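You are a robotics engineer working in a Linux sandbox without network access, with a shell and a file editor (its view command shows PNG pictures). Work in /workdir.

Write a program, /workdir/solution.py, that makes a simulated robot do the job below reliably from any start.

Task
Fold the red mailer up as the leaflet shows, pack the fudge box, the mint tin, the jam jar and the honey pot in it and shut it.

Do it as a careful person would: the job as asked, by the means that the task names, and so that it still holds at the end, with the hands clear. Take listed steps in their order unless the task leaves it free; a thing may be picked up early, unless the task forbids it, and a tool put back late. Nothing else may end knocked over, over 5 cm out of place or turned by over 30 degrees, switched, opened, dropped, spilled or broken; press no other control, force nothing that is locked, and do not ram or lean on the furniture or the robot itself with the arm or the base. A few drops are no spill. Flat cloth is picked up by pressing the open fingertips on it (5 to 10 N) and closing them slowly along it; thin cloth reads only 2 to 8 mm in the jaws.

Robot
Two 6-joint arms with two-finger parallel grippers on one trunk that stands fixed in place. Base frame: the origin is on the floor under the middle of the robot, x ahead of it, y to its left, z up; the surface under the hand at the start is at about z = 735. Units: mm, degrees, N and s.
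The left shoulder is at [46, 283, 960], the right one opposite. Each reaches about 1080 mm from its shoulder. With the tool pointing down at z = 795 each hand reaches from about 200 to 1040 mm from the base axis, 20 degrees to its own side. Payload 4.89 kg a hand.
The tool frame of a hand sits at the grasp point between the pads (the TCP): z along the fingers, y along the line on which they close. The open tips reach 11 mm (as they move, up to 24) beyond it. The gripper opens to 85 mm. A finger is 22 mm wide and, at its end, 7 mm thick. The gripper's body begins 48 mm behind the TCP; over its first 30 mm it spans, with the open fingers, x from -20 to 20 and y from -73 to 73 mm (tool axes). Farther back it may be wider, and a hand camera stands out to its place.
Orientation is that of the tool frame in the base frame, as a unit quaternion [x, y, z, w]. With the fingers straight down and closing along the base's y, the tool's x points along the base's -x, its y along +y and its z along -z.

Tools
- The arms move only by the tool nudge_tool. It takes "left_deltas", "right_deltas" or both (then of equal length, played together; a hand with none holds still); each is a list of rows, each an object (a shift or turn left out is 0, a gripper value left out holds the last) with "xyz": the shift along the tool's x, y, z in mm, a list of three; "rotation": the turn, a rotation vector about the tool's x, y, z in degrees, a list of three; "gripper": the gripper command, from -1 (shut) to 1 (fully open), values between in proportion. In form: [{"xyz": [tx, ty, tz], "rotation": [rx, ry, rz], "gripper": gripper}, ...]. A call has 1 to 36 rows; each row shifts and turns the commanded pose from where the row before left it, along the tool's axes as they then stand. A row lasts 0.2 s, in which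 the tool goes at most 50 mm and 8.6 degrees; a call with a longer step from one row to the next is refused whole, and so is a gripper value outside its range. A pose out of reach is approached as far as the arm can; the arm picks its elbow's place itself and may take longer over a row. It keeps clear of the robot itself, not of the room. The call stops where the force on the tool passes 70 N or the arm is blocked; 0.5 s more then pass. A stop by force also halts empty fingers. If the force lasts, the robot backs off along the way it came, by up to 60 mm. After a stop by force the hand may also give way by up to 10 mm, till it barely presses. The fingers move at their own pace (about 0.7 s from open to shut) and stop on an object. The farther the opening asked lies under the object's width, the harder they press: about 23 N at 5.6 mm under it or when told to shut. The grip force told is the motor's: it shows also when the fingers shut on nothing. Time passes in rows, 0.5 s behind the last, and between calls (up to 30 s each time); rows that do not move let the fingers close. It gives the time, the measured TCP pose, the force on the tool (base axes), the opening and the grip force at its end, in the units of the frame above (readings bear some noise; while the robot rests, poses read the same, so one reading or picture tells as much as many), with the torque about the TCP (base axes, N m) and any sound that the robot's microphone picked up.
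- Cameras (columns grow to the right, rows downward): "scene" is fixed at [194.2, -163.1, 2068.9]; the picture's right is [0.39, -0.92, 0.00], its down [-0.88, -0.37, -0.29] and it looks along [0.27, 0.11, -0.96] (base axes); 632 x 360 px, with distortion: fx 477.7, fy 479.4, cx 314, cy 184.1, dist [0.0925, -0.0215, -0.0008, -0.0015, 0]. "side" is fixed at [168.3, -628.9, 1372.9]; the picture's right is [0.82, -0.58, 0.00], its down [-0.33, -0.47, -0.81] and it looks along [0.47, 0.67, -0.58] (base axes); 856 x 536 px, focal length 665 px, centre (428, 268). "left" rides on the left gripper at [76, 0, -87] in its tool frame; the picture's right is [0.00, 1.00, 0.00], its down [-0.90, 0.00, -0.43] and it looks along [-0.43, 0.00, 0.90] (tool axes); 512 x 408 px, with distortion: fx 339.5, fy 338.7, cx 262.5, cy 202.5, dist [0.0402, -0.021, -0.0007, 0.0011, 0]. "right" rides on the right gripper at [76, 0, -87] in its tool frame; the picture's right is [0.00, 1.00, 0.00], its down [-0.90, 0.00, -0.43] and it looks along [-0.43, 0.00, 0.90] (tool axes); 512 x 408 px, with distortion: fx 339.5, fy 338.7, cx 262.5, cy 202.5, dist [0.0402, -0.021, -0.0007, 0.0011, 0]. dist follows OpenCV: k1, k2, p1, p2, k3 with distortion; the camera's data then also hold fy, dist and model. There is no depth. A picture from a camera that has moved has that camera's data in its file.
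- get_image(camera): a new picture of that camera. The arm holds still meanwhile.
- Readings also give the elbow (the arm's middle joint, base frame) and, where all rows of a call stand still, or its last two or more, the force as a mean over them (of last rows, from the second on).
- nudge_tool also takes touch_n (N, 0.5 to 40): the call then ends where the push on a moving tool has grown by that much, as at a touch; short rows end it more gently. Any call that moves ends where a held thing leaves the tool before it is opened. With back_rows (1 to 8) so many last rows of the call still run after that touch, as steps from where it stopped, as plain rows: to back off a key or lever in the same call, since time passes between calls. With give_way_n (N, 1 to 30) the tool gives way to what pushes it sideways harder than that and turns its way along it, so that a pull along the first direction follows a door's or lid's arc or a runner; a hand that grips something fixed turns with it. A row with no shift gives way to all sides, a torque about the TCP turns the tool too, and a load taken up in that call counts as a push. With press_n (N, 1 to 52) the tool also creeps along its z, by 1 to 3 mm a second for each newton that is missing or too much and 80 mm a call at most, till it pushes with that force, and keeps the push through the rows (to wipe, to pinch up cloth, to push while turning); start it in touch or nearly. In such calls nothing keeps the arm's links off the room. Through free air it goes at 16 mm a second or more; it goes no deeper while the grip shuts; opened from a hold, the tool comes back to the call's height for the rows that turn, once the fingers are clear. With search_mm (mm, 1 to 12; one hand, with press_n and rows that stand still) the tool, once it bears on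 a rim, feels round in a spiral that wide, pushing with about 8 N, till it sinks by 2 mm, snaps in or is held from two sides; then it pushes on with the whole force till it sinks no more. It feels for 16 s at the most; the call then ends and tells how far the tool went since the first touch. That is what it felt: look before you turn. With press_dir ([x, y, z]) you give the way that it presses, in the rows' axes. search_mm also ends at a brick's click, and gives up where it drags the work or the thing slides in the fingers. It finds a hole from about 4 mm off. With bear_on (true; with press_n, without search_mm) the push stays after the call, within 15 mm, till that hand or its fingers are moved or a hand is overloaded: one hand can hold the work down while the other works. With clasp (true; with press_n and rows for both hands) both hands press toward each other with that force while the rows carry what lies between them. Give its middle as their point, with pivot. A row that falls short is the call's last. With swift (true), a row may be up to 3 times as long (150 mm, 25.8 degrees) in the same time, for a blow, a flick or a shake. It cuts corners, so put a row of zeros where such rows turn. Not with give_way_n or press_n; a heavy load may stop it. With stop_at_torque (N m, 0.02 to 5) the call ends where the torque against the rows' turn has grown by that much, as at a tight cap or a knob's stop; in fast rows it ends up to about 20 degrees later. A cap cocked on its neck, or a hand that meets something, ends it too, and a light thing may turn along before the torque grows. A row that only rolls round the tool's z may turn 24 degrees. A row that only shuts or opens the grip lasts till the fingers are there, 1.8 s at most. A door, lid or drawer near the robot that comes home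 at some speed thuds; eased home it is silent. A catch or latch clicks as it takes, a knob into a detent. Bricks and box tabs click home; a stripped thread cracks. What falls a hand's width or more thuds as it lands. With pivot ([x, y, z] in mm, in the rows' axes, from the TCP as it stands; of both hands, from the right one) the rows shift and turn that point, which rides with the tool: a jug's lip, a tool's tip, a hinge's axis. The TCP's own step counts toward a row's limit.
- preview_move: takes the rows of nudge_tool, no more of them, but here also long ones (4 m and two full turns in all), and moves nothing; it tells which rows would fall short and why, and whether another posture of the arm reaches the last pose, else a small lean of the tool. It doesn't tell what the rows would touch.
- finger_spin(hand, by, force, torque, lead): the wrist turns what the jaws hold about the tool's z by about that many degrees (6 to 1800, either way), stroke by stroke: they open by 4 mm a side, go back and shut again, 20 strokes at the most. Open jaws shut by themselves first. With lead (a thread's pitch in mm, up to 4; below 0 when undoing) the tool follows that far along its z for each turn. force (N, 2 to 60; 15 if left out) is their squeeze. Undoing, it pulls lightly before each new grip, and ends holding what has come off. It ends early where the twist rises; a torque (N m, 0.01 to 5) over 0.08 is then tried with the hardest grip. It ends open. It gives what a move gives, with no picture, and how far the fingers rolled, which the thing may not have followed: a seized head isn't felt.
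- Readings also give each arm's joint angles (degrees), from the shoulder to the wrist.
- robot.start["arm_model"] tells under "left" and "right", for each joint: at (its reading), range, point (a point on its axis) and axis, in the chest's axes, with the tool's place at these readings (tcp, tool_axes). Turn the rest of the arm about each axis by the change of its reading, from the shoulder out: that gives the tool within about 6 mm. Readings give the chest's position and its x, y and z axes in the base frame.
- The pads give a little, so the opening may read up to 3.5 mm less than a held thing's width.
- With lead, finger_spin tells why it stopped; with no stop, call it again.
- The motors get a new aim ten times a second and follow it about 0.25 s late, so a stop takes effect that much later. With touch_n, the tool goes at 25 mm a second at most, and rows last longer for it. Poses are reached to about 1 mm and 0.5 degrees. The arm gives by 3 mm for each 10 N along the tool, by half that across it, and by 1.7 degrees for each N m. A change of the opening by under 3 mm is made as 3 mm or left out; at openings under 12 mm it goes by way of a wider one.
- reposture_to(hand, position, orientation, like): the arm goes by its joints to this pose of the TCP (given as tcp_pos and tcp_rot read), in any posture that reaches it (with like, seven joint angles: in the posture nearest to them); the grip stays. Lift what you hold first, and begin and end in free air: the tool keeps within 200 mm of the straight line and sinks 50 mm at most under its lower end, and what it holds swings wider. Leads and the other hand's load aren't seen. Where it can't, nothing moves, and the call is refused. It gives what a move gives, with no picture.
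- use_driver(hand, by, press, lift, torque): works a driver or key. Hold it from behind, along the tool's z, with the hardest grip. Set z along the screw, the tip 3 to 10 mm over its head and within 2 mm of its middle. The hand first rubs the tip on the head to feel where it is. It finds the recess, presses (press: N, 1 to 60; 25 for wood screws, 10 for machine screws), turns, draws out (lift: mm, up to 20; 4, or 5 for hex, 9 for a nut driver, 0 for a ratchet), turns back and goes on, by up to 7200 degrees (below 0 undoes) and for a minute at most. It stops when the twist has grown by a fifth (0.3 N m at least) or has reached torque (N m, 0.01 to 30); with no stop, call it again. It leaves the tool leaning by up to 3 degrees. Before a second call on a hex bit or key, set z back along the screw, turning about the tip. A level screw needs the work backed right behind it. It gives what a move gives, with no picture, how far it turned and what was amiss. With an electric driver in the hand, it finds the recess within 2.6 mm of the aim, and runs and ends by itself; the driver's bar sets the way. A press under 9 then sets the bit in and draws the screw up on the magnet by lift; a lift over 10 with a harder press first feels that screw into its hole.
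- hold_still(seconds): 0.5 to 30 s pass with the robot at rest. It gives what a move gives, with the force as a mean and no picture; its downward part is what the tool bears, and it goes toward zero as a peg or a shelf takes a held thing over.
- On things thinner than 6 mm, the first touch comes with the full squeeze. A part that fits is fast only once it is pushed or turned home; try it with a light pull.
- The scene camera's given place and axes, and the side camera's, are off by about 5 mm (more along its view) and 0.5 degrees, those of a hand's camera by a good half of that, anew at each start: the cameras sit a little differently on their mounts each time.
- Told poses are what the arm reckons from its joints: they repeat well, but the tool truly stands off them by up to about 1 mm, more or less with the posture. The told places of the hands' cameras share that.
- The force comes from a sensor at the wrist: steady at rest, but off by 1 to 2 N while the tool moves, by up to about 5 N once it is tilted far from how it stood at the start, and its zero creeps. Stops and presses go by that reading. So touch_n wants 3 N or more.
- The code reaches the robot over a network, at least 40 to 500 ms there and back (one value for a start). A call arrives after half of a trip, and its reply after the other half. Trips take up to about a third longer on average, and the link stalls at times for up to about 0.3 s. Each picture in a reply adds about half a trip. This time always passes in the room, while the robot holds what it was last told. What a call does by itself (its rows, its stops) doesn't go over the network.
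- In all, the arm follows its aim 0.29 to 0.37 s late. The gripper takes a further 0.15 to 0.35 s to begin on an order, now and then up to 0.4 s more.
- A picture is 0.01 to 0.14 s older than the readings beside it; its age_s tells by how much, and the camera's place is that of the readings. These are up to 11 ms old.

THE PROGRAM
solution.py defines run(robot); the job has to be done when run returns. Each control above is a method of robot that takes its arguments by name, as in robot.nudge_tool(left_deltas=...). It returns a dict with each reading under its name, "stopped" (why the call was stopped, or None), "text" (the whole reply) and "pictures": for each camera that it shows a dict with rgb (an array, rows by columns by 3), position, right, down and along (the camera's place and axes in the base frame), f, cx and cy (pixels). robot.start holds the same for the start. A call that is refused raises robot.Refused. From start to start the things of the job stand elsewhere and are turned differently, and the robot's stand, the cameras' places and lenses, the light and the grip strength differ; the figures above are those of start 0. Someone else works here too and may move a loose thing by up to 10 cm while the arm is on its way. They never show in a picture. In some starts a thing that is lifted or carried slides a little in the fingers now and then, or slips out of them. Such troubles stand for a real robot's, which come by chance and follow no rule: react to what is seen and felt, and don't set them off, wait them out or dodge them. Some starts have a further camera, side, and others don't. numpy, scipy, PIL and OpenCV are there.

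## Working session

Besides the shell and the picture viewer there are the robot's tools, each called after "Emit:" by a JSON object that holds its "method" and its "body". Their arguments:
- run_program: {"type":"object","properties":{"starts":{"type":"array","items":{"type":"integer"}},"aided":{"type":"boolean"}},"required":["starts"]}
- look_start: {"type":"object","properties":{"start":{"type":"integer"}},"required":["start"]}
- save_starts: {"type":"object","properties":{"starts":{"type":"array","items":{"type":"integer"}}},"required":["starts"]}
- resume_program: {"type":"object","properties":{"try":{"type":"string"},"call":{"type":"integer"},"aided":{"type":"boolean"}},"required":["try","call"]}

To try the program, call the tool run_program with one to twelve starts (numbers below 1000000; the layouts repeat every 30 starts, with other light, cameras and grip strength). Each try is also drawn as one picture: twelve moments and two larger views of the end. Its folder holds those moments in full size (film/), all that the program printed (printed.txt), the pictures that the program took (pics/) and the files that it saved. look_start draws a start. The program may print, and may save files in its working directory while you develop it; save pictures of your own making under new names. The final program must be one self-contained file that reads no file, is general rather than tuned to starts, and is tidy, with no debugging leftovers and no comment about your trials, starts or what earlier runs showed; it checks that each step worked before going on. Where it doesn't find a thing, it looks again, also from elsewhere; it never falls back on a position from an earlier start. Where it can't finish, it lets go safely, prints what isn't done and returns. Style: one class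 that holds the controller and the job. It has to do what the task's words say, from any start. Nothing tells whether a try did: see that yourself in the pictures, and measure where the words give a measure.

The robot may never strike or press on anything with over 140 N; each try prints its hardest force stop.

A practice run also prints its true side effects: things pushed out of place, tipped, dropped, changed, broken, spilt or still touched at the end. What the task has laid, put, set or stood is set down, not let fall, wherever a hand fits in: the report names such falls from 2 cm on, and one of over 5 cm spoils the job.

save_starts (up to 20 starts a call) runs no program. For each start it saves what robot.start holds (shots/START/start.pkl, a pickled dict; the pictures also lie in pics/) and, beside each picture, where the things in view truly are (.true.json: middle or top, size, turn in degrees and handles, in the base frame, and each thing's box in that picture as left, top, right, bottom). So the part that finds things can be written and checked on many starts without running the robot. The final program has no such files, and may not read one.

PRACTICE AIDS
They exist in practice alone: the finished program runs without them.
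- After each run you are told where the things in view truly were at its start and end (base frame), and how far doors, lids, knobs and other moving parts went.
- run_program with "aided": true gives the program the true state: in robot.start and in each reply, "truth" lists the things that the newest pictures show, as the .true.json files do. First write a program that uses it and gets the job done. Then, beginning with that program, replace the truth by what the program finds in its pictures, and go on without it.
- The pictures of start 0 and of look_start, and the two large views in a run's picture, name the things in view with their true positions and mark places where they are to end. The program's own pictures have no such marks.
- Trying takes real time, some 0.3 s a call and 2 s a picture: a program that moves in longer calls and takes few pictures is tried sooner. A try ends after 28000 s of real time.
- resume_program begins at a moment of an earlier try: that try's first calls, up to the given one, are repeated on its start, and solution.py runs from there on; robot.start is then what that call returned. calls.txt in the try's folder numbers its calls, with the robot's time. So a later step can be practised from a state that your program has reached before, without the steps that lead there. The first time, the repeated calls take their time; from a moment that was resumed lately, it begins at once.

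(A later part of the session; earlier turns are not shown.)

```bash
cd /workdir && cat log.txt; ls runs | tail -4; ls runs/$(ls runs | tail -1)
```

```text
----------- 11:01:31
----------- 11:01:31
----------- 11:01:31
----------- 11:01:33
   box [613.5  68.1 -81. ] 15
   box [607.2 -13.1  98.7] 11
   box [546.9 -91.  -12.5] 13
   box [673.  -16.2  59.5] 15
real 51
real 62
real 61
real 68
058_start12
058_start18
058_start2
058_start4
calls.txt
data.pkl
film
film.png
pics
printed.txt
solution.py
```

```bash
cd /workdir; ls; ls src dev; cat build.py; cat src/a_head.py src/b_motion.py src/d_look.py
```

```text
build.py
dev
log.txt
m0.png
m1.png
m2.png
mont.py
mosaic_clean.png
pics
runs
shots
solution.py
src
src_v1
start0
v0.png
v1.png
dev:
__pycache__
fake.py
harness.py
lib.py
sheet.py
top.py
util.py
x1.py
x2.py
x3.py
x4.py
x5.py

src:
a_head.py
b_motion.py
d_look.py
e_fold.py
f_pack.py
g_shut.py
import sys,glob,re
parts=sorted(glob.glob('/workdir/src/*.py'))
txt=''.join(open(p).read() for p in parts if not(p.endswith('z_run.py') and len(sys.argv)>1))
if len(sys.argv)>1: txt+=open('/workdir/dev/harness.py').read()+open(sys.argv[1]).read()
open('/workdir/solution.py','w').write(txt); compile(txt,'solution.py','exec'); open('/workdir/log.txt','w').close()
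"""Fold the red mailer, pack the four treats in it and shut it.

Mailer frame: the origin is on the table under the middle of the base, x runs to
the robot's right along the box, y towards the lid and z up. Motions are written
for the right hand and mirrored in x for the left one.
"""
import re
from collections import namedtuple

import cv2
import numpy as np
from scipy.optimize import least_squares
from scipy.spatial.transform import Rotation

RIGHT, LEFT = 1, -1
HAND = {RIGHT: "right", LEFT: "left"}
POINTING_DOWN = np.diag([-1.0, 1.0, -1.0])
HAND_CAMERA, SIGHT = np.array([76.0, 0.0, -87.0]), 17.0
CARD, FINGER = 3.0, 7.5
HALF_LENGTH, HALF_DEPTH, WALL = 98.0, 61.5, 63.5
BLANK_MIDDLE = np.array([0.0, 65.0, 0.0])
CAGE_CORNERS = [((82.5, 301.0), (-229.5, -57.0)), ((82.5, 301.0), (-152.5, -121.5)), ((229.5, 57.0), (-152.5, -121.5))]

# Treat: its width in the jaws, its height, how high the fingertips hold it, its place in the box and the hand's lean.
Treat = namedtuple("Treat", "width height grip place lean")
TREATS = {
    "fudge box": Treat(70.0, 22.0, 7.0, (16.0, -26.0), 0.0),
    "mint tin": Treat(49.0, 24.0, 9.0, (-26.0, 29.0), 20.0),
    "jam jar": Treat(42.0, 36.0, 20.0, (35.0, 30.0), 20.0),
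    "honey pot": Treat(42.0, 36.0, 23.5, (-45.0, -24.0), 0.0),
}


def symmetric(half):
    return half + [(-x, y) for x, y in half[::-1]]


# Panel: its parent, a point on its crease, the direction in which it leaves the crease, and its outline.
PANELS = {
    "base": (None, None, None, symmetric([(98.2, -61.5), (98.2, 61.5)])),
    "front": ("base", (0, -61.5), (0, -1), symmetric([(0, -115), (7, -118), (10, -125), (95, -125), (95, -61.5)])),
    "back": ("base", (0, 61.5), (0, 1), symmetric([(95, 61.5), (95, 124.5)])),
    "lid": ("back", (0, 124.5), (0, 1), symmetric([(87, 124.5), (87, 244)])),
    "tuck": ("lid", (0, 244), (0, 1), symmetric([(82.5, 244), (82.5, 281), (80, 291), (73, 298.5), (63, 301)])),
}
SIDE_PANELS = {
    "front ear": ("front", 95.0, [(95, -64), (150, -64), (152.5, -67), (152.5, -106), (127, -121), (95, -123)]),
    "back ear": ("back", 95.0, [(95, 123), (127, 121), (152.5, 106), (152.5, 67), (150, 64), (95, 64)]),
    "wing": ("lid", 87.0, [(87, 237), (141, 218), (141, 177), (130, 162), (115, 143), (100, 130), (87, 127)]),
    "outer": ("base", 98.2, [(98.2, 63), (161.3, 63), (161.3, -63), (98.2, -63)]),
    "top": ("outer", 161.3, [(161.3, 58.5), (168.1, 58.5), (168.1, -58.5), (161.3, -58.5)]),
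    "inner": ("top", 168.1, [(168.1, 58.5), (229.5, 56), (229.5, -56), (168.1, -58.5)]),
}
PANELS.update({(name, side): ((parent, side) if parent in SIDE_PANELS else parent, (side * crease, 0), (side, 0),
                              [(side * x, y) for x, y in outline[::side]])
               for name, (parent, crease, outline) in SIDE_PANELS.items() for side in HAND})


class Trouble(Exception):
    """A step did not work and trying again did not help."""


def sind(angle):
    return np.sin(np.radians(angle))


def cosd(angle):
    return np.cos(np.radians(angle))


def wrap(angle):
    return (angle + 180.0) % 360.0 - 180.0


def turn_z(angle):
    c, s = cosd(angle), sind(angle)
    return np.array([[c, -s, 0.0], [s, c, 0.0], [0.0, 0.0, 1.0]])


def attitude(lean, yaw):
    """Tool axes of a hand turned by yaw about the vertical, its wrist leaning towards `lean`."""
    swing = Rotation.from_rotvec(np.radians([-lean[1], lean[0], 0.0])).as_matrix()
    return swing @ turn_z(yaw) @ POINTING_DOWN


def tip_reach(width):
    """How far the fingertips stand beyond the TCP at this opening."""
    return np.sqrt(57.5 ** 2 - (width / 2 - 5.5) ** 2) - 33.0

def panel_frames(angles):
    """For each panel, the rotation and shift that take its points on the flat blank to where the folds put them."""
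    frames = {"base": (np.eye(3), np.zeros(3))}
    for name, (parent, crease, outward, _) in PANELS.items():
        if parent:
            axis = np.cross([*outward, 0.0], [0.0, 0.0, 1.0])
            fold = Rotation.from_rotvec(axis * np.radians(angles.get(name, 0.0))).as_matrix()
            pivot = np.array([*crease, CARD / 2])
            turn, shift = frames[parent]
            frames[name] = (turn @ fold, turn @ (pivot - fold @ pivot) + shift)
    return frames



class MailerJob:
    def __init__(self, robot):
        self.robot = robot
        self.reading = dict(robot.start)
        self.table = 735.0
        self.box = np.zeros(3)  # x, y and heading of the mailer frame
        self.aim = {}
        self.width = {side: float(self.read(side, "grip_width")) for side in HAND}
        for side in HAND:
            self.take_aim_from_reading(side)

    # ---------------------------------------------------------------- controller

    def read(self, side, name):
        return np.array(self.reading[f"{HAND[side]}_{name}"], float)

    def to_base(self, point):
        return turn_z(self.box[2]) @ point + [self.box[0], self.box[1], self.table]

    def to_mailer(self, point):
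        return turn_z(-self.box[2]) @ (point - np.array([self.box[0], self.box[1], self.table]))

    def force(self, side):
        """The force on a hand in the mailer frame, mirrored for the left hand."""
        return turn_z(-self.box[2]) @ self.read(side, "contact_force") * [side, 1, 1]

    def sag(self, side):
        """How far a hand stands off its aim, in the base frame."""
        return self.read(side, "tcp_pos") - self.aim[side][:3]

    def tip(self, side):
        """Where the point between the fingertips is, in the (mirrored) mailer frame."""
        reach = Rotation.from_quat(self.read(side, "tcp_rot")).apply([0.0, 0.0, tip_reach(self.width[side])])
        return self.to_mailer(self.read(side, "tcp_pos") + reach) * [side, 1, 1]

    def take_aim_from_reading(self, side):
        axes = Rotation.from_quat(self.read(side, "tcp_rot")).as_matrix()
        up = -axes[:2, 2]
        sine = np.hypot(*up)
        lean = up / max(sine, 1e-9) * np.degrees(np.arctan2(sine, -axes[2, 2]))
        twist = attitude(lean, 0.0).T @ axes
        yaw = -np.degrees(np.arctan2(twist[1, 0], twist[0, 0]))
        near = self.aim[side][5] if side in self.aim else 30.0 * side
        self.aim[side] = np.r_[self.read(side, "tcp_pos"), lean, near + wrap(yaw - near)]

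    @staticmethod
    def waypoint(point, lean=(0, 0), yaw=0.0, width=0.0, offset=None):
        """Base frame: the tool point `offset` (by default between the fingertips) lies at `point`."""
        offset = (0.0, 0.0, tip_reach(width)) if offset is None else offset
        return np.r_[point, lean, yaw, offset, width].astype(float)

    def at(self, side, point, lean=(0, 0), yaw=0.0, width=0.0, finger=0, back=0.0):
        """A waypoint in the mailer frame; finger = 1 or -1 puts that fingertip, `back` behind its pad, at the point."""
        lean = turn_z(self.box[2])[:2, :2] @ [side * lean[0], lean[1]]
        offset = (0.0, side * finger * (width / 2 + back), tip_reach(width))
        return self.waypoint(self.to_base(np.multiply(point, [side, 1, 1])), lean,
                             side * yaw + self.box[2] + 90.0, width, offset)

    def shifted(self, side, shift, width=None):
        """The present aim, moved by a shift in the (mirrored) mailer frame."""
        aim = self.aim[side]
        point = aim[:3] + turn_z(self.box[2]) @ np.multiply(shift, [side, 1, 1])
        return self.waypoint(point, aim[3:5], aim[5], self.width[side] if width is None else width, (0, 0, 0))

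    def interpolate(self, side, path, step, turn):
        """One TCP pose and opening for each row along a list of waypoints."""
        poses, last = [], self.aim[side]
        for goal in path:
            offset = goal[6:9]
            start = np.r_[last[:3] + attitude(last[3:5], last[5]) @ offset, last[3:]]
            change = goal[:6] - start
            angle = np.hypot(*change[3:5]) + abs(change[5])
            swing = np.radians(angle) * np.linalg.norm(offset)
            length = np.linalg.norm(change[:3])
            count = int(np.ceil(max(length / step, (length + swing) / 49.0, angle / turn, 1.0) - 1e-6))
            for part in np.arange(1, count + 1) / count:
                pose = start + part * change
                last = np.r_[pose[:3] - attitude(pose[3:5], pose[5]) @ offset, pose[3:]]
                poses.append(np.r_[last, goal[9]])
        return poses

    def rows(self, side, poses):
        rows, last = [], self.aim[side]
        for pose in poses:
            axes, new_axes = attitude(last[3:5], last[5]), attitude(pose[3:5], pose[5])
            rows.append({"xyz": (axes.T @ (pose[:3] - last[:3])).tolist(),
                         "rotation": Rotation.from_matrix(axes.T @ new_axes).as_rotvec(degrees=True).tolist(),
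                         "gripper": float(np.clip(pose[6] / 42.5 - 1.0, -1.0, 1.0))})
            last = pose
        return rows

    def move(self, paths, step=45.0, turn=8.5, carrying=False, **options):
        """Run the hands in `paths` through their waypoints; returns why the motion stopped, if it did."""
        poses = {side: self.interpolate(side, path, step, turn) for side, path in paths.items()}
        while any(poses.values()):
            count = min(36, max(map(len, poses.values())))
            batch = {side: (own + own[-1:] * count)[:count] for side, own in poses.items() if own}
            reply = self.robot.nudge_tool(**options, **{
                f"{HAND[side]}_deltas": self.rows(side, own) for side, own in batch.items()})
            self.reading.update(reply)
            stopped = reply["stopped"]
            for side, own in batch.items():
                self.aim[side], self.width[side] = own[-1][:6], own[-1][6]
                astray = "press_n" not in options and np.linalg.norm(self.sag(side)) > 32.0
                if not stopped and (astray or "short by" in reply["text"]):
                    stopped = f"the {HAND[side]} hand fell short of its aim"
            if stopped or "press_n" in options:
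                for side in batch:
                    self.take_aim_from_reading(side)
            if not stopped:
                poses = {side: own[count:] for side, own in poses.items()}
            elif "left the tool" in stopped and not carrying:
                # Empty fingers that spring back from a push look like a lost load: go on.
                row = re.search(r"row (\d+)", stopped)
                done = int(row.group(1)) if row else count
                for side, own in batch.items():
                    rest = [np.r_[pose[:6], 0, 0, 0, pose[6]] for pose in poses[side][done - 1:] or own[-1:]]
                    poses[side] = self.interpolate(side, rest, 49.0, 8.55)
            elif "left the tool" in stopped or "touch_n" in options:
                return stopped
            else:
                raise Trouble(stopped)
        return None

    def free_move(self, paths, **options):
        """A motion that ends in free air, where the reading shows what the arm is really told."""
        stopped = self.move(paths, **options)
        for side in paths:
            if np.linalg.norm(self.sag(side)) > 2.0:
                self.take_aim_from_reading(side)
        return stopped

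    def press(self, paths, force, direction=(0, 0, -1), **options):
        """Run waypoints while pushing with a set force along a (mirrored) mailer-frame direction."""
        side = next(iter(paths))
        along = turn_z(self.box[2]) @ np.multiply(direction, [side, 1, 1])
        in_tool = attitude(self.aim[side][3:5], self.aim[side][5]).T @ along
        return self.move(paths, press_n=force, press_dir=in_tool.tolist(), **options)

    def wait(self, seconds):
        self.reading.update(self.robot.hold_still(seconds=seconds))

    def pause(self, side, rows=3):
        """Waypoints that keep a hand still, so that its fingers and its force reading settle."""
        return [self.shifted(side, (0, 0, 0))] * rows


    # ---------------------------------------------------------------- looking

    def looking(self, target, yaw, tilt, distance):
        """A hand whose camera sees a base-frame target from `distance`, `tilt` off the vertical, clear of its fingers."""
        lean = turn_z(yaw)[:2, :2] @ [SIGHT - tilt, 0.0]
        offset = HAND_CAMERA + distance * np.array([-sind(SIGHT), 0.0, cosd(SIGHT)])
        return self.waypoint(target - attitude(lean, yaw) @ offset, lean, yaw, 85, (0, 0, 0))
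```

```bash
cd /workdir; cat src/e_fold.py
```

```text
    # ---------------------------------------------------------------- folding

    def slide_blank(self, goal):
        """One stroke towards a pose: the flat blank is caged by two opposite corners, each between open fingertips."""
        opening = 58.0
        turn = wrap(goal[2] - self.box[2])
        start = self.to_base(BLANK_MIDDLE)
        shift = np.r_[goal[:2], self.table] + turn_z(goal[2]) @ BLANK_MIDDLE - start
        parts = np.linspace(0, 1, 2 + int(max(abs(turn) / 4.0, np.linalg.norm(shift) / 18.0)))

        def place(corner, part, gap=0.0):
            spot = np.add(corner, np.sign(corner) * ((11.0 - opening / 2) / np.sqrt(2) + gap))
            return start + part * shift + turn_z(self.box[2] + part * turn) @ (np.r_[spot, 0] - BLANK_MIDDLE)

        def merit(corners):
            left, right = (np.array([place(corners[side], part) for part in parts]) for side in (LEFT, RIGHT))
            slant = np.abs(np.degrees(np.arctan2(*(left - right)[:, :2].T)))
            fine = (slant < 56) & (np.minimum(left[:, 0], right[:, 0]) > self.edge + 25)
            count = int(np.cumprod(fine).sum())
            return count, -abs(abs(np.degrees(np.arctan(np.divide(*np.subtract(corners[LEFT], corners[RIGHT]))))) - 45)

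        corners = max(({side: (flip * a[0], a[1]), -side: (flip * b[0], b[1])}
                       for a, b in CAGE_CORNERS for flip in (1, -1) for side in HAND), key=merit)
        parts = parts[:max(merit(corners)[0], 1)]

        def cage(side, part, gap, height):
            diagonal = np.degrees(np.arctan2(*np.sign(corners[side])[::-1])) + self.box[2] + turn * parts[-1] / 2
            yaw = 30.0 * side + wrap(2 * (diagonal - 30.0 * side)) / 2 + turn * (part - parts[-1] / 2)
            return self.waypoint(place(corners[side], part, gap) + [0, 0, height], (0, 0), yaw, opening)

        self.free_move({side: [cage(side, 0, 6, 100), cage(side, 0, 6, 12)] for side in HAND})
        low = {side: -0.7 - self.sag(side)[2] for side in HAND}
        self.move({side: [cage(side, 0, 6, 3)] + [cage(side, 0, 6, low[side])] * 2
                   + [cage(side, part, 1.0, low[side]) for part in np.r_[parts, parts[-1]]] for side in HAND}, step=25.0)
        self.free_move({side: [cage(side, parts[-1], 5, 3), cage(side, parts[-1], 5, 100)] for side in HAND})

    def hold(self, side, x, y, lean=(30, 0), yaw=90.0, width=70.0, force=22.0, top=CARD):
        """Pin the mailer down with two spread fingertips, the hand leaning away from the work."""
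        touch = top + 11.0 * sind(np.hypot(*lean))
        self.free_move({side: [self.at(side, (x, y, touch + height), lean, yaw, width) for height in (90, 12, 3)]})
        self.press({side: self.pause(side, 6)}, force, bear_on=True)

    def rest_pose(self, side):
        return self.at(side, (210, -10, 150), (10, 0), 45, 40)

    def let_go(self, side):
        """Lift a holding hand straight up and take it to its own side."""
        self.free_move({side: [self.shifted(side, (0, 0, height)) for height in (8, 20, 95)] + [self.rest_pose(side)]})

    def lift_off(self, side):
        self.free_move({side: [self.shifted(side, shift) for shift in ((0, 0, 8), (2, 0, 20), (45, 0, 90))]})

    def against(self, side, point, facing, out=0.0, up=0.0, lean=0.0):
        """The shut fingers with their flat back against a point that faces `facing` (degrees from x)."""
        outward = np.array([cosd(facing), sind(facing), 0.0])
        return self.at(side, np.r_[point, 0.0][:3] + out * outward + [0, 0, up], lean * outward[:2], abs(facing), 0,
                       -1 if facing < 0 else 1, FINGER)

    def pushing(self, side, crease, facing, angle, length, overlap, lean=0.0):
        """The shut fingers behind a flap that stands at `angle`, reaching `overlap` past its edge."""
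        slope = max(angle, 90.0 - lean)
        out = length * cosd(angle) - overlap * cosd(slope) + CARD / 2 * sind(angle)
        up = length * sind(angle) - overlap * sind(slope) + CARD / 2 * (1 - cosd(angle))
        return self.against(side, crease, facing, out, up, lean)

    def raise_edge(self, side, edge, facing, radius, angle, overhang=0.0):
        """Push the shut fingertips against a flat flap's outer edge and swing it up by friction.

        Where the edge overhangs the table, the fingertips reach that far below it.
        """
        outward = np.array([cosd(facing), sind(facing), 0.0])
        self.free_move({side: [self.against(side, edge, facing, *spot)
                               for spot in ((7 if overhang else -25, 85), (7, 30), (7, 12), (7, 3 - overhang))]})
        if not overhang:
            self.press({side: self.pause(side, 5)}, 3.5)
        self.move({side: [self.shifted(side, -4 * outward + [0, 0, 0.5])]})
        while self.force(side) @ outward < 10.5:
            if (self.tip(side)[:2] - edge) @ outward[:2] < FINGER - 10:
                raise Trouble("the fingers found no edge to push on")
            self.press({side: self.pause(side, 6)}, 13.0, -outward)
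        start = self.tip(side) - FINGER * outward
        angles = np.linspace(0, angle, 14)
        radii = radius - np.interp(angles, [0, 15, 45], [0, 0.5, 3.5])
        arc = [self.against(side, start, facing, part * cosd(turn) - radius, part * sind(turn))
               for turn, part in zip(angles, radii)]
        self.move({side: arc[1:] + arc[-1:] * (1 if overhang else 10)})
        if not overhang:
            self.free_move({side: arc[::-2][:3] + [self.against(side, start, facing, 0, 0.75 * radius),
                                                   self.against(side, start, facing, -15, radius + 10)]})

    def crease(self, side, path, depth):
        """Push a wall over along a path and bear down on it, so that it springs back to upright."""
        self.move({side: path + [path[-1] - np.eye(10)[2] * depth * part for part in (0.3, 0.6, 1, 1, 1)]})
        self.wait(6.0)
        self.truth('crease',('scene','side'))
        self.move({side: path[:-4:-1]})

    def fold_back_wall(self):
        """Raise the tuck flap, carry the straight lid up by it, then push the lid over till it lies on the base."""
        def carry(angle, width=0.0, up=0.0):
            lean = np.interp(angle, [60, 120], [0, 8])
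            radius = 182.5 + np.interp(angle, [0, 30], [0, 0.7])
            point = (55, HALF_DEPTH + radius * cosd(angle) - 24 * sind(lean), 1.5 + radius * sind(angle) + 24 * cosd(lean) + up)
            return np.r_[self.at(RIGHT, point, (6, -lean), 90)[:9], width]

        def push(angle, overlap=30.0):
            return self.pushing(RIGHT, (30, HALF_DEPTH), 90, angle, 239.5, overlap, np.interp(overlap, [30, 190], [20, 6]))

        self.hold(LEFT, 32, 175, (35, 0), 90, 76, force=42)
        self.raise_edge(RIGHT, (45, 301), 90, 57, 72)
        self.free_move({RIGHT: [self.at(RIGHT, (55, 264, height), (6, 0), 90, 70) for height in (70, 70, 70, 70, 14)]})
        self.move({RIGHT: [carry(0, 70)] * 2 + [carry(0, 30)] * 2 + [carry(0)] * 5}, step=10.0)
        self.truth('pinch',('scene',))
        self.lift_off(LEFT)
        self.hold(LEFT, 195, -5, (30, 0), 90, 70, force=30)
        self.move({RIGHT: [carry(angle) for angle in [*range(3, 31, 4), *range(35, 121, 5)]]}, carrying=True)
        self.truth('120',('scene',))
        self.move({RIGHT: [carry(angle) for angle in range(112, 71, -8)]}, carrying=True)
        self.free_move({RIGHT: [carry(72, 50)] * 3 + [carry(72, 50, 55)]})
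        self.truth('released',('scene',))
        self.free_move({RIGHT: [self.shifted(RIGHT, (0, 80, 0), 0), self.shifted(RIGHT, (-15, 125, -60), 0),
                                self.shifted(RIGHT, (-25, 135, -125), 0)]})
        path = [push(angle) for angle in range(44, 123, 6)] + [push(124, overlap) for overlap in range(50, 191, 20)]
        self.move({RIGHT: path})
        self.truth('slid',('side',))
        self.crease(RIGHT, [push(angle, 190) for angle in (131, 138, 145, 152)], 12.0)
        self.free_move({RIGHT: path[:5:-1]})
        self.free_move({RIGHT: [self.shifted(RIGHT, (0, 10, 50)), self.at(RIGHT, (220, 60, 260), (10, 0), 60),
                                self.rest_pose(RIGHT)]})

    def fold_front_wall(self):
        """Lift the wall by its overhanging edge, then push it over till it lies on the base."""
        def push(angle):
            return self.pushing(RIGHT, (24, -HALF_DEPTH), -90, angle, WALL, np.interp(angle, [60, 120], [18, 12]), 6)

        self.lift_off(LEFT)
        self.hold(LEFT, 28, -10, (28, 0), 90, 62, force=42)
        self.free_move({RIGHT: [self.at(RIGHT, (150, -130, 110), (0, 0), 90)]})
        self.raise_edge(RIGHT, (24, -125), -90, WALL, 62, overhang=18.0)
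        self.truth('raised',('scene',))
        self.free_move({RIGHT: [push(angle) for angle in (54, 42, 28)]})
        self.truth('back',('scene',))
        self.lift_off(LEFT)
        self.hold(LEFT, 195, -5, (30, 0), 90, 70, force=30)
        self.crease(RIGHT, [push(angle) for angle in range(35, 148, 8)], 20.0)
        self.free_move({RIGHT: [push(angle) for angle in range(140, 79, -12)]})
        self.free_move({RIGHT: [self.shifted(RIGHT, (0, -5, 50)), self.rest_pose(RIGHT)]})

    def fold_ear(self, side, end):
        """Sweep the shut fingertips round the crease of the front (end = -1) or back (end = 1) ear.

        The fingers sink as they go, so that their drag keeps the wall upright.
        """
        def behind(turn, gap=0.0, out=0.0, up=0.0):
            off = CARD / 2 + FINGER * abs(sind(turn)) + 11.0 * abs(cosd(turn)) + gap
            point = (95.0 + 42.0 * cosd(turn) + off * sind(turn) + out,
                     end * (HALF_DEPTH + 1.5 - 42.0 * sind(turn) + off * cosd(turn)),
                     np.interp(turn, [0, 80, 168], [24, 26, 10]) + up)
            lean = (np.interp(turn, [20, 120], [45, 15]), np.interp(turn, [0, 90], [0, -18])) if end > 0 else (15, 0)
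            return self.at(side, point, lean)

        self.free_move({side: [behind(-25, 12, 65, 80), behind(-25, 12, 50, 15), behind(-25, 12)]})
        self.move({side: [behind(turn) for turn in np.linspace(-20, 168, 20)]})
        self.wait(4.0)
        self.free_move({side: [behind(turn, up=-0.2 * (168 - turn)) for turn in (150, 130, 110, 85)] + [behind(85, up=75)]})

    def straighten_front_wall(self, side):
        path = [self.pushing(side, (55, -HALF_DEPTH), -90, angle, WALL, 14, 6) for angle in (68, 78, 86, 92, 94, 94, 94)]
        above = path[0] + np.eye(10)[2] * 50
        self.free_move({side: [above, path[0]]})
        self.free_move({side: path + path[3::-1] + [above]})

    def prop_back_wall(self, side):
        """Bring a hand round behind the lid and push it till the back wall is upright."""
        def push(angle):
            return self.pushing(side, (35, HALF_DEPTH), 90, angle, 239.5, 30, 20)

        self.free_move({side: [self.shifted(side, (0, 0, height)) for height in (8, 20, 95)]
                        + [self.at(side, (150, -10, 190), (20, 0), 90), self.at(side, (170, 40, 275), (10, 10), 90),
                           self.at(side, (110, 175, 250), (0, 20), 90), push(60)]})
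        self.move({side: [push(angle) for angle in (66, 72, 78, 84, 88, 92, 94, 94)]})

    def stand_side(self, side):
        """Bend the inner wall up, then stand the outer wall up by it, the jaws opening round the roll."""
        def lifting(outer, roll, lean=45.0, width=0.0, out=0.0, up=0.0):
            turns = np.array([outer, outer + 7.0, outer + roll, outer + roll - 90.0])
            lengths = np.array([63.1, 6.8, 29.0, CARD / 2])
            point = (HALF_LENGTH + lengths @ cosd(turns) + out, -8, CARD / 2 + lengths @ sind(turns) + up)
            return self.at(side, point, (lean, -6), 0, width, 1, FINGER)

        self.raise_edge(side, (229.5, 0), 0, 65, 70)
        self.free_move({side: [lifting(0, 30, out=50, up=55), lifting(0, 30, out=45), lifting(0, 30, out=20)]})
        self.move({side: [lifting(0, 30), lifting(0, 40), lifting(2, 50), lifting(6, 60)]
                   + [lifting(outer, 66) for outer in range(12, 31, 6)]
                   + [lifting(outer, 66, np.interp(outer, [30, 60], [45, 38]), np.interp(outer, [30, 50], [0, 42]))
                      for outer in range(32, 61, 2)] + [lifting(outer, 66, 38, 42) for outer in range(64, 85, 4)]}, step=8.0)
        self.truth('84',('scene',))

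    def roll_side(self, side, prop):
        """With one finger behind the outer wall, roll the inner wall down with the other."""
        def rolling(width, height, lean, x=101.5):
            return [self.at(side, (x, 15, height + 1.5), (lean, -15), 0, width, -1)] * 3

        for stage in ((36, 52, 30), (36, 47, 20)):
            self.move({side: rolling(*stage)}, step=4.0)
            self.truth(str(stage),('scene',))
        if prop:
            self.prop_back_wall(-side)
            self.truth('propped')
        for stage in ((38, 42, 13), (38, 36, 9), (32, 30, 5), (25, 26, 2), (18, 24, 0), (15, 22, 0, 100.5)):
            self.move({side: rolling(*stage)}, step=4.0)
            self.truth(str(stage),('scene',))

    def seat_tabs(self, side):
        """Bear on the top of the double wall with the palm and work the jaws till the tabs click into their slots."""
        self.move({side: [self.at(side, (93.0, 14, 28), (0, -38), 0, 15)]}, step=6.0, turn=4.0)
        self.truth('leaned',('scene',))
        self.move({side: [self.at(side, (94.3, 14, 16), (0, -38), 0, 14)] * 3}, step=4.0)
        for force in (26.0, 29.0, 32.0, 35.0, 39.0, 43.0):
            deeper = np.clip((force - self.force(side)[2]) / 2.4, 0.0, 9.0)
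            for shift, width in ((-deeper, 14), (0, 0)):
                self.move({side: [self.shifted(side, (0, 0, shift), width)] * 5})
                if "click" in self.reading["text"]:
                    return
        raise Trouble("the tabs did not click")

    def release_wall(self, side):
        self.free_move({side: [self.at(side, (92, 14, 20), (0, -38), 0, 24)] * 4
                        + [self.at(side, (92, 0, 95), (0, -38), 0, 24), self.rest_pose(side)]})
```

```bash
cd /workdir; cat src/f_pack.py src/g_shut.py; cat dev/harness.py; cat dev/x3.py dev/x5.py; cat dev/util.py
```

```text
    # ---------------------------------------------------------------- packing

    def holding(self, treat, spot, yaw, height, width):
        """The jaws round a treat whose foot is `height` above a spot on the table."""
        lean = turn_z(yaw)[:2, :2] @ [-treat.lean, 0.0]
        point = np.r_[spot, self.table + height + treat.grip + 7.0 * cosd(treat.lean)]
        return self.waypoint(point, lean, yaw, width, (0.0, 0.0, tip_reach(treat.width) - 7.0))

    def pick(self, side, treat, spot, yaw):
        self.free_move({side: [self.holding(treat, spot, yaw, height, 85) for height in (130, 40, 0, 0)]})
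        self.move({side: [self.holding(treat, spot, yaw, 0, 0)] * 3})
        self.move({side: [self.holding(treat, spot, yaw, height, 0) for height in (15, 100)]}, carrying=True)

    def set_down(self, side, treat, spot, yaw, floor):
        self.move({side: [self.holding(treat, spot, yaw, height, 0) for height in (70, 70, 45, floor + 20)]}, carrying=True)
        self.move({side: [self.holding(treat, spot, yaw, floor - 1.5, 0)]}, step=5.0, carrying=True, touch_n=5.0)
        self.free_move({side: [self.shifted(side, (0, 0, 0), treat.width + 8)] * 2})
        self.free_move({side: [self.holding(treat, spot, yaw, height, treat.width + 8) for height in (20, 45, 75)]})

    def put_in(self, side, treat):
        """Carry a treat round the front of the open lid to its place in the box."""
        def way(width):
            return [self.holding(treat, self.to_base([x, -15.0, 0.0])[:2], self.box[2] + 90.0, 100, width)
                    for x in (side * 240.0, treat.place[0])]

        self.move({side: way(0)}, carrying=True)
        self.set_down(side, treat, self.to_base(np.r_[treat.place, 0])[:2], self.box[2] + 90.0, CARD)
        self.free_move({side: way(self.width[side])[::-1]})

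    # ---------------------------------------------------------------- shutting

    def hold_wall(self, side):
        self.hold(side, 103, -8, (30, 0), 90, 60, force=32, top=59.0)

    def fold_wing(self, side):
        """Sweep the shut fingertips round the wing's crease, low down, where they hardly bend the lid."""
        def behind(turn, gap=0.0, out=0.0, up=0.0):
            off = CARD / 2 + FINGER * abs(sind(turn)) + 11.0 * abs(cosd(turn)) + gap
            radius = np.interp(turn, [0, 90], [42, 38])
            point = (87.0 + radius * cosd(turn) + off * sind(turn) + out,
                     HALF_DEPTH - radius * sind(turn) + off * cosd(turn), 118.0 + up)
            return self.at(side, point, (np.interp(turn, [20, 120], [45, 15]), np.interp(turn, [0, 90], [0, -18])))

        self.free_move({side: [behind(-25, 12, 65, 40), behind(-25, 12, 50), behind(-25, 12)]})
        for k in range(4):
            self.move({side: [behind(turn) for turn in np.linspace(-20, 168, 20)[5*k:5*k+5]]})
            self.truth('wing',('scene',))
        self.wait(4.0)
        self.free_move({side: [behind(turn) for turn in (150, 130, 110, 85)] + [behind(85, 10, 40, 30), self.rest_pose(side)]})

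    def crease_tuck(self, side):
        """Pinch the tuck flap from above and bend it over, the lid leaning back to make room."""
        def pinch(lid, tuck, width=0.0, out=0.0):
            turns, lengths = np.array([lid, lid + tuck]), np.array([119.5, 22.0 + out])
            point = (35, HALF_DEPTH - lengths @ sind(turns), 64.5 + lengths @ cosd(turns))
            return np.r_[self.at(side, point, (0, -lid - tuck), 90)[:9], width]

        self.free_move({side: [self.at(side, (190, 30, 265), (0, 0), 90, 80), pinch(0, 3, 80, 50), pinch(0, 3, 80)]})
        self.move({side: [pinch(0, 3)] * 2})
        self.truth('pinched',('scene',))
        self.move({side: [pinch(-0.28 * tuck, tuck) for tuck in range(12, 101, 8)]}, carrying=True)
        self.wait(3.0)
        self.truth('creased')
        self.move({side: [pinch(-28 + 4.5 * k, 100 - 5 * k) for k in range(1, 9)]}, carrying=True)
        self.free_move({side: [pinch(2, 58, 40)] * 4 + [pinch(2, 58, 40, 50), pinch(-4, 30, 40, 80)]})
        self.truth('released')

    def tuck_in(self, side):
        """Fold the tuck flap over, then straddle it and the lid and swing both down till the flap is in the box."""
        def straddle(lid, tuck, width=43.0, out=0.0):
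            lean = np.interp(lid, [0, 20, 73], [-3, 0, 36])
            turns = np.array([lid, lid + tuck, lid + tuck - 90.0, lean])
            lengths = np.array([119.5, (43.0 * cosd(lid - lean) - 2.0) / sind(112), CARD / 2, out])
            point = (15, HALF_DEPTH - lengths @ sind(turns), 64.5 + lengths @ cosd(turns))
            return self.at(side, point, (12, -lean), 90, width, 1, FINGER if lid + tuck < 90 + lean else 0.0)

        self.free_move({side: [straddle(0, 50, out=45), straddle(0, 50, out=15)]})
        self.truth('behind',('scene',))
        for tucks in ((50,60),(72,84),(96,104,112)):
            self.move({side: [straddle(0, tuck) for tuck in tucks]})
            self.truth('tuck',('scene','side'))
        for lids in ((6,12,18),(24,30,36),(42,48,54),(58,62,66),(70,73)):
            self.move({side: [straddle(lid, np.interp(lid,[62,73],[112,104])) for lid in lids]})
            self.truth('lid',('scene','side'))
        self.free_move({side: [straddle(73, 104, 50, 15), straddle(73, 104, 60, 60)]})

    def press_lid(self, side):
        self.free_move({side: [self.at(side, (10, -42, height), (8, 0), 0, 60) for height in (150, 110)]})
        self.move({side: [self.at(side, (10, -42, 63), (8, 0), 0, 60)]}, step=6.0)
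        self.wait(6.0)
        self.truth('pressed',('scene','side'))
        self.let_go(side)

# ======================= dev harness =======================
import builtins, time, pickle, traceback, os
np.set_printoptions(suppress=True,precision=1,linewidth=220)
_log=open('/workdir/log.txt','a')
def log(*a): builtins.print(*a,file=_log,flush=True)
RANGE=[[-170.0,170.0],[-95.0,112.0],[0,0],[2.0,164.0],[-66.0,273.0],[-170.0,170.0],[-175.0,175.0]]
SHORT={'front wall':'FW','back wall':'BW','lid':'LID','tuck flap':'TUCK','left lid wing':'lW','right lid wing':'rW','left front ear':'lFE','right front ear':'rFE','left back ear':'lBE','right back ear':'rBE','left outer wall':'lO','right outer wall':'rO','left wall top':'lT','right wall top':'rT','left inner wall':'lI','right inner wall':'rI'}
def balls(pose,w):
    R=attitude(pose[3:5],pose[5]); k=w/2
    B=[(0,0,z,45) for z in (-90,-115,-140,-165,-190,-215)]+[(0,0,-242,50),(0,0,-265,45),(76,0,-87,28),(50,0,-110,22),(-48,0,-110,20)]
    B+=[(0,sg*y,z,r) for sg in (1,-1) for y,z,r in ((k+4,tip_reach(w)-10,11),(k+4,-10,11),(k+18,-30,16),(k*.25+44,-62,18),(25,-55,22))]
    B=np.array(B,float); return B[:,:3]@R.T+pose[:3],B[:,3]
def clearance(a,wa,b,wb):
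    (p,r),(q,s)=balls(a,wa),balls(b,wb)
    return (np.linalg.norm(p[:,None]-q[None],axis=2)-r[:,None]-s[None]).min()
class Dev(MailerJob):
    verbose=True
    def __init__(s,robot):
        super().__init__(robot); s.things={}; s.n=0
        for t in robot.start.get('truth',[]): s.things[t['name']]=t
    def move(s,paths,**k):
        ps={d:(s.interpolate(d,paths[d],k.get('step',45),k.get('turn',8.5)) if d in paths else [np.r_[s.aim[d],s.width[d]]]) for d in HAND}
        n=max(map(len,ps.values())); cl=[clearance(*(v for d in HAND for v in (ps[d][min(i,len(ps[d])-1)],ps[d][min(i,len(ps[d])-1)][6]))) for i in range(n)]
        if min(cl)<35: log(f'!! hand clearance {min(cl):.0f} at row {int(np.argmin(cl))}/{n}')
        r=super().move(paths,**k)
        for d in paths:
            q=s.read(d,'joint angles'); rg=np.array(s.robot.start['arm_model'][HAND[d]]['range'] if 'arm_model' in s.robot.start else RANGE)
            m=np.minimum(q-rg[:,0],rg[:,1]-q); m[2]=99
            if m.min()<12 or abs(sind(q[5]))<0.3: log('!! joints',HAND[d],q)
        if s.verbose:
            extra=' | '.join(l for l in s.reading['text'].split('\n') if l and not l.startswith(('left_','right_','t:','chest','left joints','right joints')))
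            out=f"t{s.reading['t']:.1f}"
            for side in paths:
                ax=Rotation.from_quat(s.read(side,'tcp_rot')).as_matrix(); w=float(s.read(side,'grip_width')); p=s.read(side,'tcp_pos')
                tip=s.to_mailer(p+ax@[0,0,tip_reach(max(w,0))])*[side,1,1]
                err=turn_z(-s.box[2])@(p-s.aim[side][:3])*[side,1,1]
                out+=f" {HAND[side][0].upper()} tip{tip} e{err} F{s.force(side)} w{w:.1f}".replace('  ',' ').replace('[ ','[')
            log(out,extra[:200])
        return r
    def truth(s,label='',cams=('scene','side'),setbox=False):
        seen={}
        for c in cams:
            try: r=s.robot.get_image(camera=c)
            except s.robot.Refused: continue
            for t in r.get('truth',[]): s.things[t['name']]=t; seen[t['name']]=t
        m=seen.get('red mailer',{})
        log('==',label,m.get('centre'),m.get('yaw'),'tilt',m.get('tilt'),' '.join(f"{SHORT[n[11:]]}={t['now']:.0f}" for n,t in sorted(seen.items()) if 'now' in t and abs(t['now'])>1.5))
        if setbox: s.setbox(seen)
        return seen
    def setbox(s,seen):
        ang={KEY[n[11:]]:t['now'] for n,t in seen.items() if 'now' in t}; fr=panel_frames(ang); A=[];B=[]
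        for n,t in seen.items():
            if n=='red mailer': A.append((0,0)); B.append(t['centre'][:2])
            if 'now' not in t: continue
            k=KEY[n[11:]]; par=PANELS[k][0]; ok=True; q=par
            while q!='base': ok&=q in ang and abs(ang[q])<1; q=PANELS[q][0]
            if not ok or (isinstance(k,tuple) and k[0] not in('outer','top','inner')): continue
            A.append(PANELS[k][1]); B.append(t['pivot'][:2])
            if abs(ang[k])<1: A.append(np.add(PANELS[k][1],np.multiply(PANELS[k][2],MID[k if isinstance(k,str) else k[0]]))); B.append(t['centre'][:2])
        if len(A)<3: log('!! no box'); return
        A=np.array(A,float);B=np.array(B,float); a=A-A.mean(0); b=B-B.mean(0)
        h=np.degrees(np.arctan2((a[:,0]*b[:,1]-a[:,1]*b[:,0]).sum(),(a*b).sum()))
        s.box=np.r_[B.mean(0)-turn_z(h)[:2,:2]@A.mean(0),h]; log('   box',s.box,len(A))
    def relocate(s): s.truth('locate',setbox=True)
MID={'front':31.3,'back':31.5,'lid':60,'tuck':28,'outer':31.8,'top':3.6,'inner':31.1}
KEY={'front wall':'front','back wall':'back','lid':'lid','tuck flap':'tuck'}
for _d,_n in HAND.items(): KEY.update({f'{_n} {a}':(b,_d) for a,b in(('lid wing','wing'),('front ear',)*2,('back ear',)*2,('outer wall','outer'),('wall top','top'),('inner wall','inner'))})
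def run(robot):
    t0=time.time(); j=Dev(robot); log('-----------',time.strftime('%H:%M:%S'))
    try: experiment(j)
    except Exception: log(traceback.format_exc())
    log('real',round(time.time()-t0))
def experiment(j):
    j.edge=478; j.box=np.array([565.8,-54.1,-89.7]); j.verbose=False
    j.fold_back_wall()
    j.truth('back wall',setbox=True)
    j.fold_front_wall()
    j.let_go(LEFT)
    j.truth('front wall',setbox=True)
    for side in (RIGHT,LEFT):
        j.hold(-side,28,-5,(28,0),90,24,force=32)
        for end in (1,-1):
            j.fold_ear(side,end)
            j.truth('ear',('scene',))
        if side==RIGHT:
            j.let_go(LEFT)
            j.free_move({RIGHT:[j.rest_pose(RIGHT)]})
    j.straighten_front_wall(LEFT)
    j.truth('ears',setbox=True)
    j.fold_side(LEFT,True)
    j.verbose=True
    j.move({LEFT:[j.at(LEFT,(100.5,20,28),(0,-35),0,14,-1)]},step=6,turn=4)
    j.truth('leaned',('scene',))
    for z in (24,20,16,12):
        j.move({LEFT:[j.at(LEFT,(100.5,20,z),(0,-35),0,14,-1)]*3},step=6,turn=4)
        j.truth(f'z {z}',('scene',))
    j.truth('end',('scene','side','left'))
def experiment(j):
    j.verbose=False; meta=[]
    def snap(tag,*cams):
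        for c in cams:
            try: r=j.robot.get_image(camera=c)
            except j.robot.Refused: continue
            meta.append((tag,c,r['pictures'][c]))
            for t in r.get('truth',[]): j.things[t['name']]=t
    T=lambda x,y,z=735.:np.array([x,y,z])
    j.free_move({s:[j.looking(T(720,-s*340),0,20,520)] for s in HAND}); snap('far','left','right')
    j.free_move({s:[j.looking(T(480,-s*380),0,10,520)] for s in HAND}); snap('near','left','right','scene','side')
    j.setbox(j.things); mid=j.to_base(BLANK_MIDDLE)
    for s in HAND:
        for yaw,tilt,dist,off in ((90,35,430,0),(130,16,330,60),(20,25,400,0),(-50,16,260,110)):
            j.free_move({s:[j.looking(mid+[0,-s*off,0],s*yaw,tilt,dist)]}); snap('cal',HAND[s])
        for name in TREATS:
            c=j.things.get(name,{}).get('centre')
            if c is not None and c[1]*s<0:
                j.free_move({s:[j.looking(T(*c[:2],750),0,17,230)]}); snap(name,HAND[s])
                j.free_move({s:[j.holding(TREATS[name],c[:2],0,55,85)]}); snap(name+' hover',HAND[s])
                j.free_move({s:[j.holding(TREATS[name],c[:2],0,130,85)]})
        j.free_move({s:[j.looking(T(480,-s*380),0,10,520)]})
    pickle.dump(dict(meta=meta,things=j.things,box=j.box),open('data.pkl','wb'))
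import cv2,glob,json,numpy as np,pickle
def loadpic(f):
    d=json.load(open(f[:-4]+'.json')); d={k:(np.array(v) if isinstance(v,list) else v) for k,v in d.items()}
    d['rgb']=cv2.imread(f)[:,:,::-1].copy(); return d
def project(pic,P):
    Q=np.asarray(P,float)-pic['position']
    z=Q@pic['along']; x=(Q@pic['right'])/z; y=(Q@pic['down'])/z
    k1,k2,p1,p2,k3=pic.get('dist',np.zeros(5))
    r2=x*x+y*y; r2c=np.minimum(r2,1.5); g=1+k1*r2c+k2*r2c**2+k3*r2c**3
    xd=x*g+2*p1*x*y+p2*(r2+2*x*x); yd=y*g+p1*(r2+2*y*y)+2*p2*x*y
    uv=np.stack([pic['f']*xd+pic['cx'],pic.get('fy',pic['f'])*yd+pic['cy']],-1)
    uv[z<1]=-1e4
    return uv
def rect(pic,c,yaw,xr,yr,res,z=738):
    a=np.radians(yaw); xs=np.arange(xr[0],xr[1],res); ys=np.arange(yr[1],yr[0],-res)
    X,Y=np.meshgrid(xs,ys)
    P=np.stack([c[0]+X*np.cos(a)-Y*np.sin(a),c[1]+X*np.sin(a)+Y*np.cos(a),np.full_like(X,z)],-1)
    uv=project(pic,P).astype(np.float32)
    return cv2.remap(pic['rgb'],uv[...,0],uv[...,1],cv2.INTER_CUBIC),uv
```

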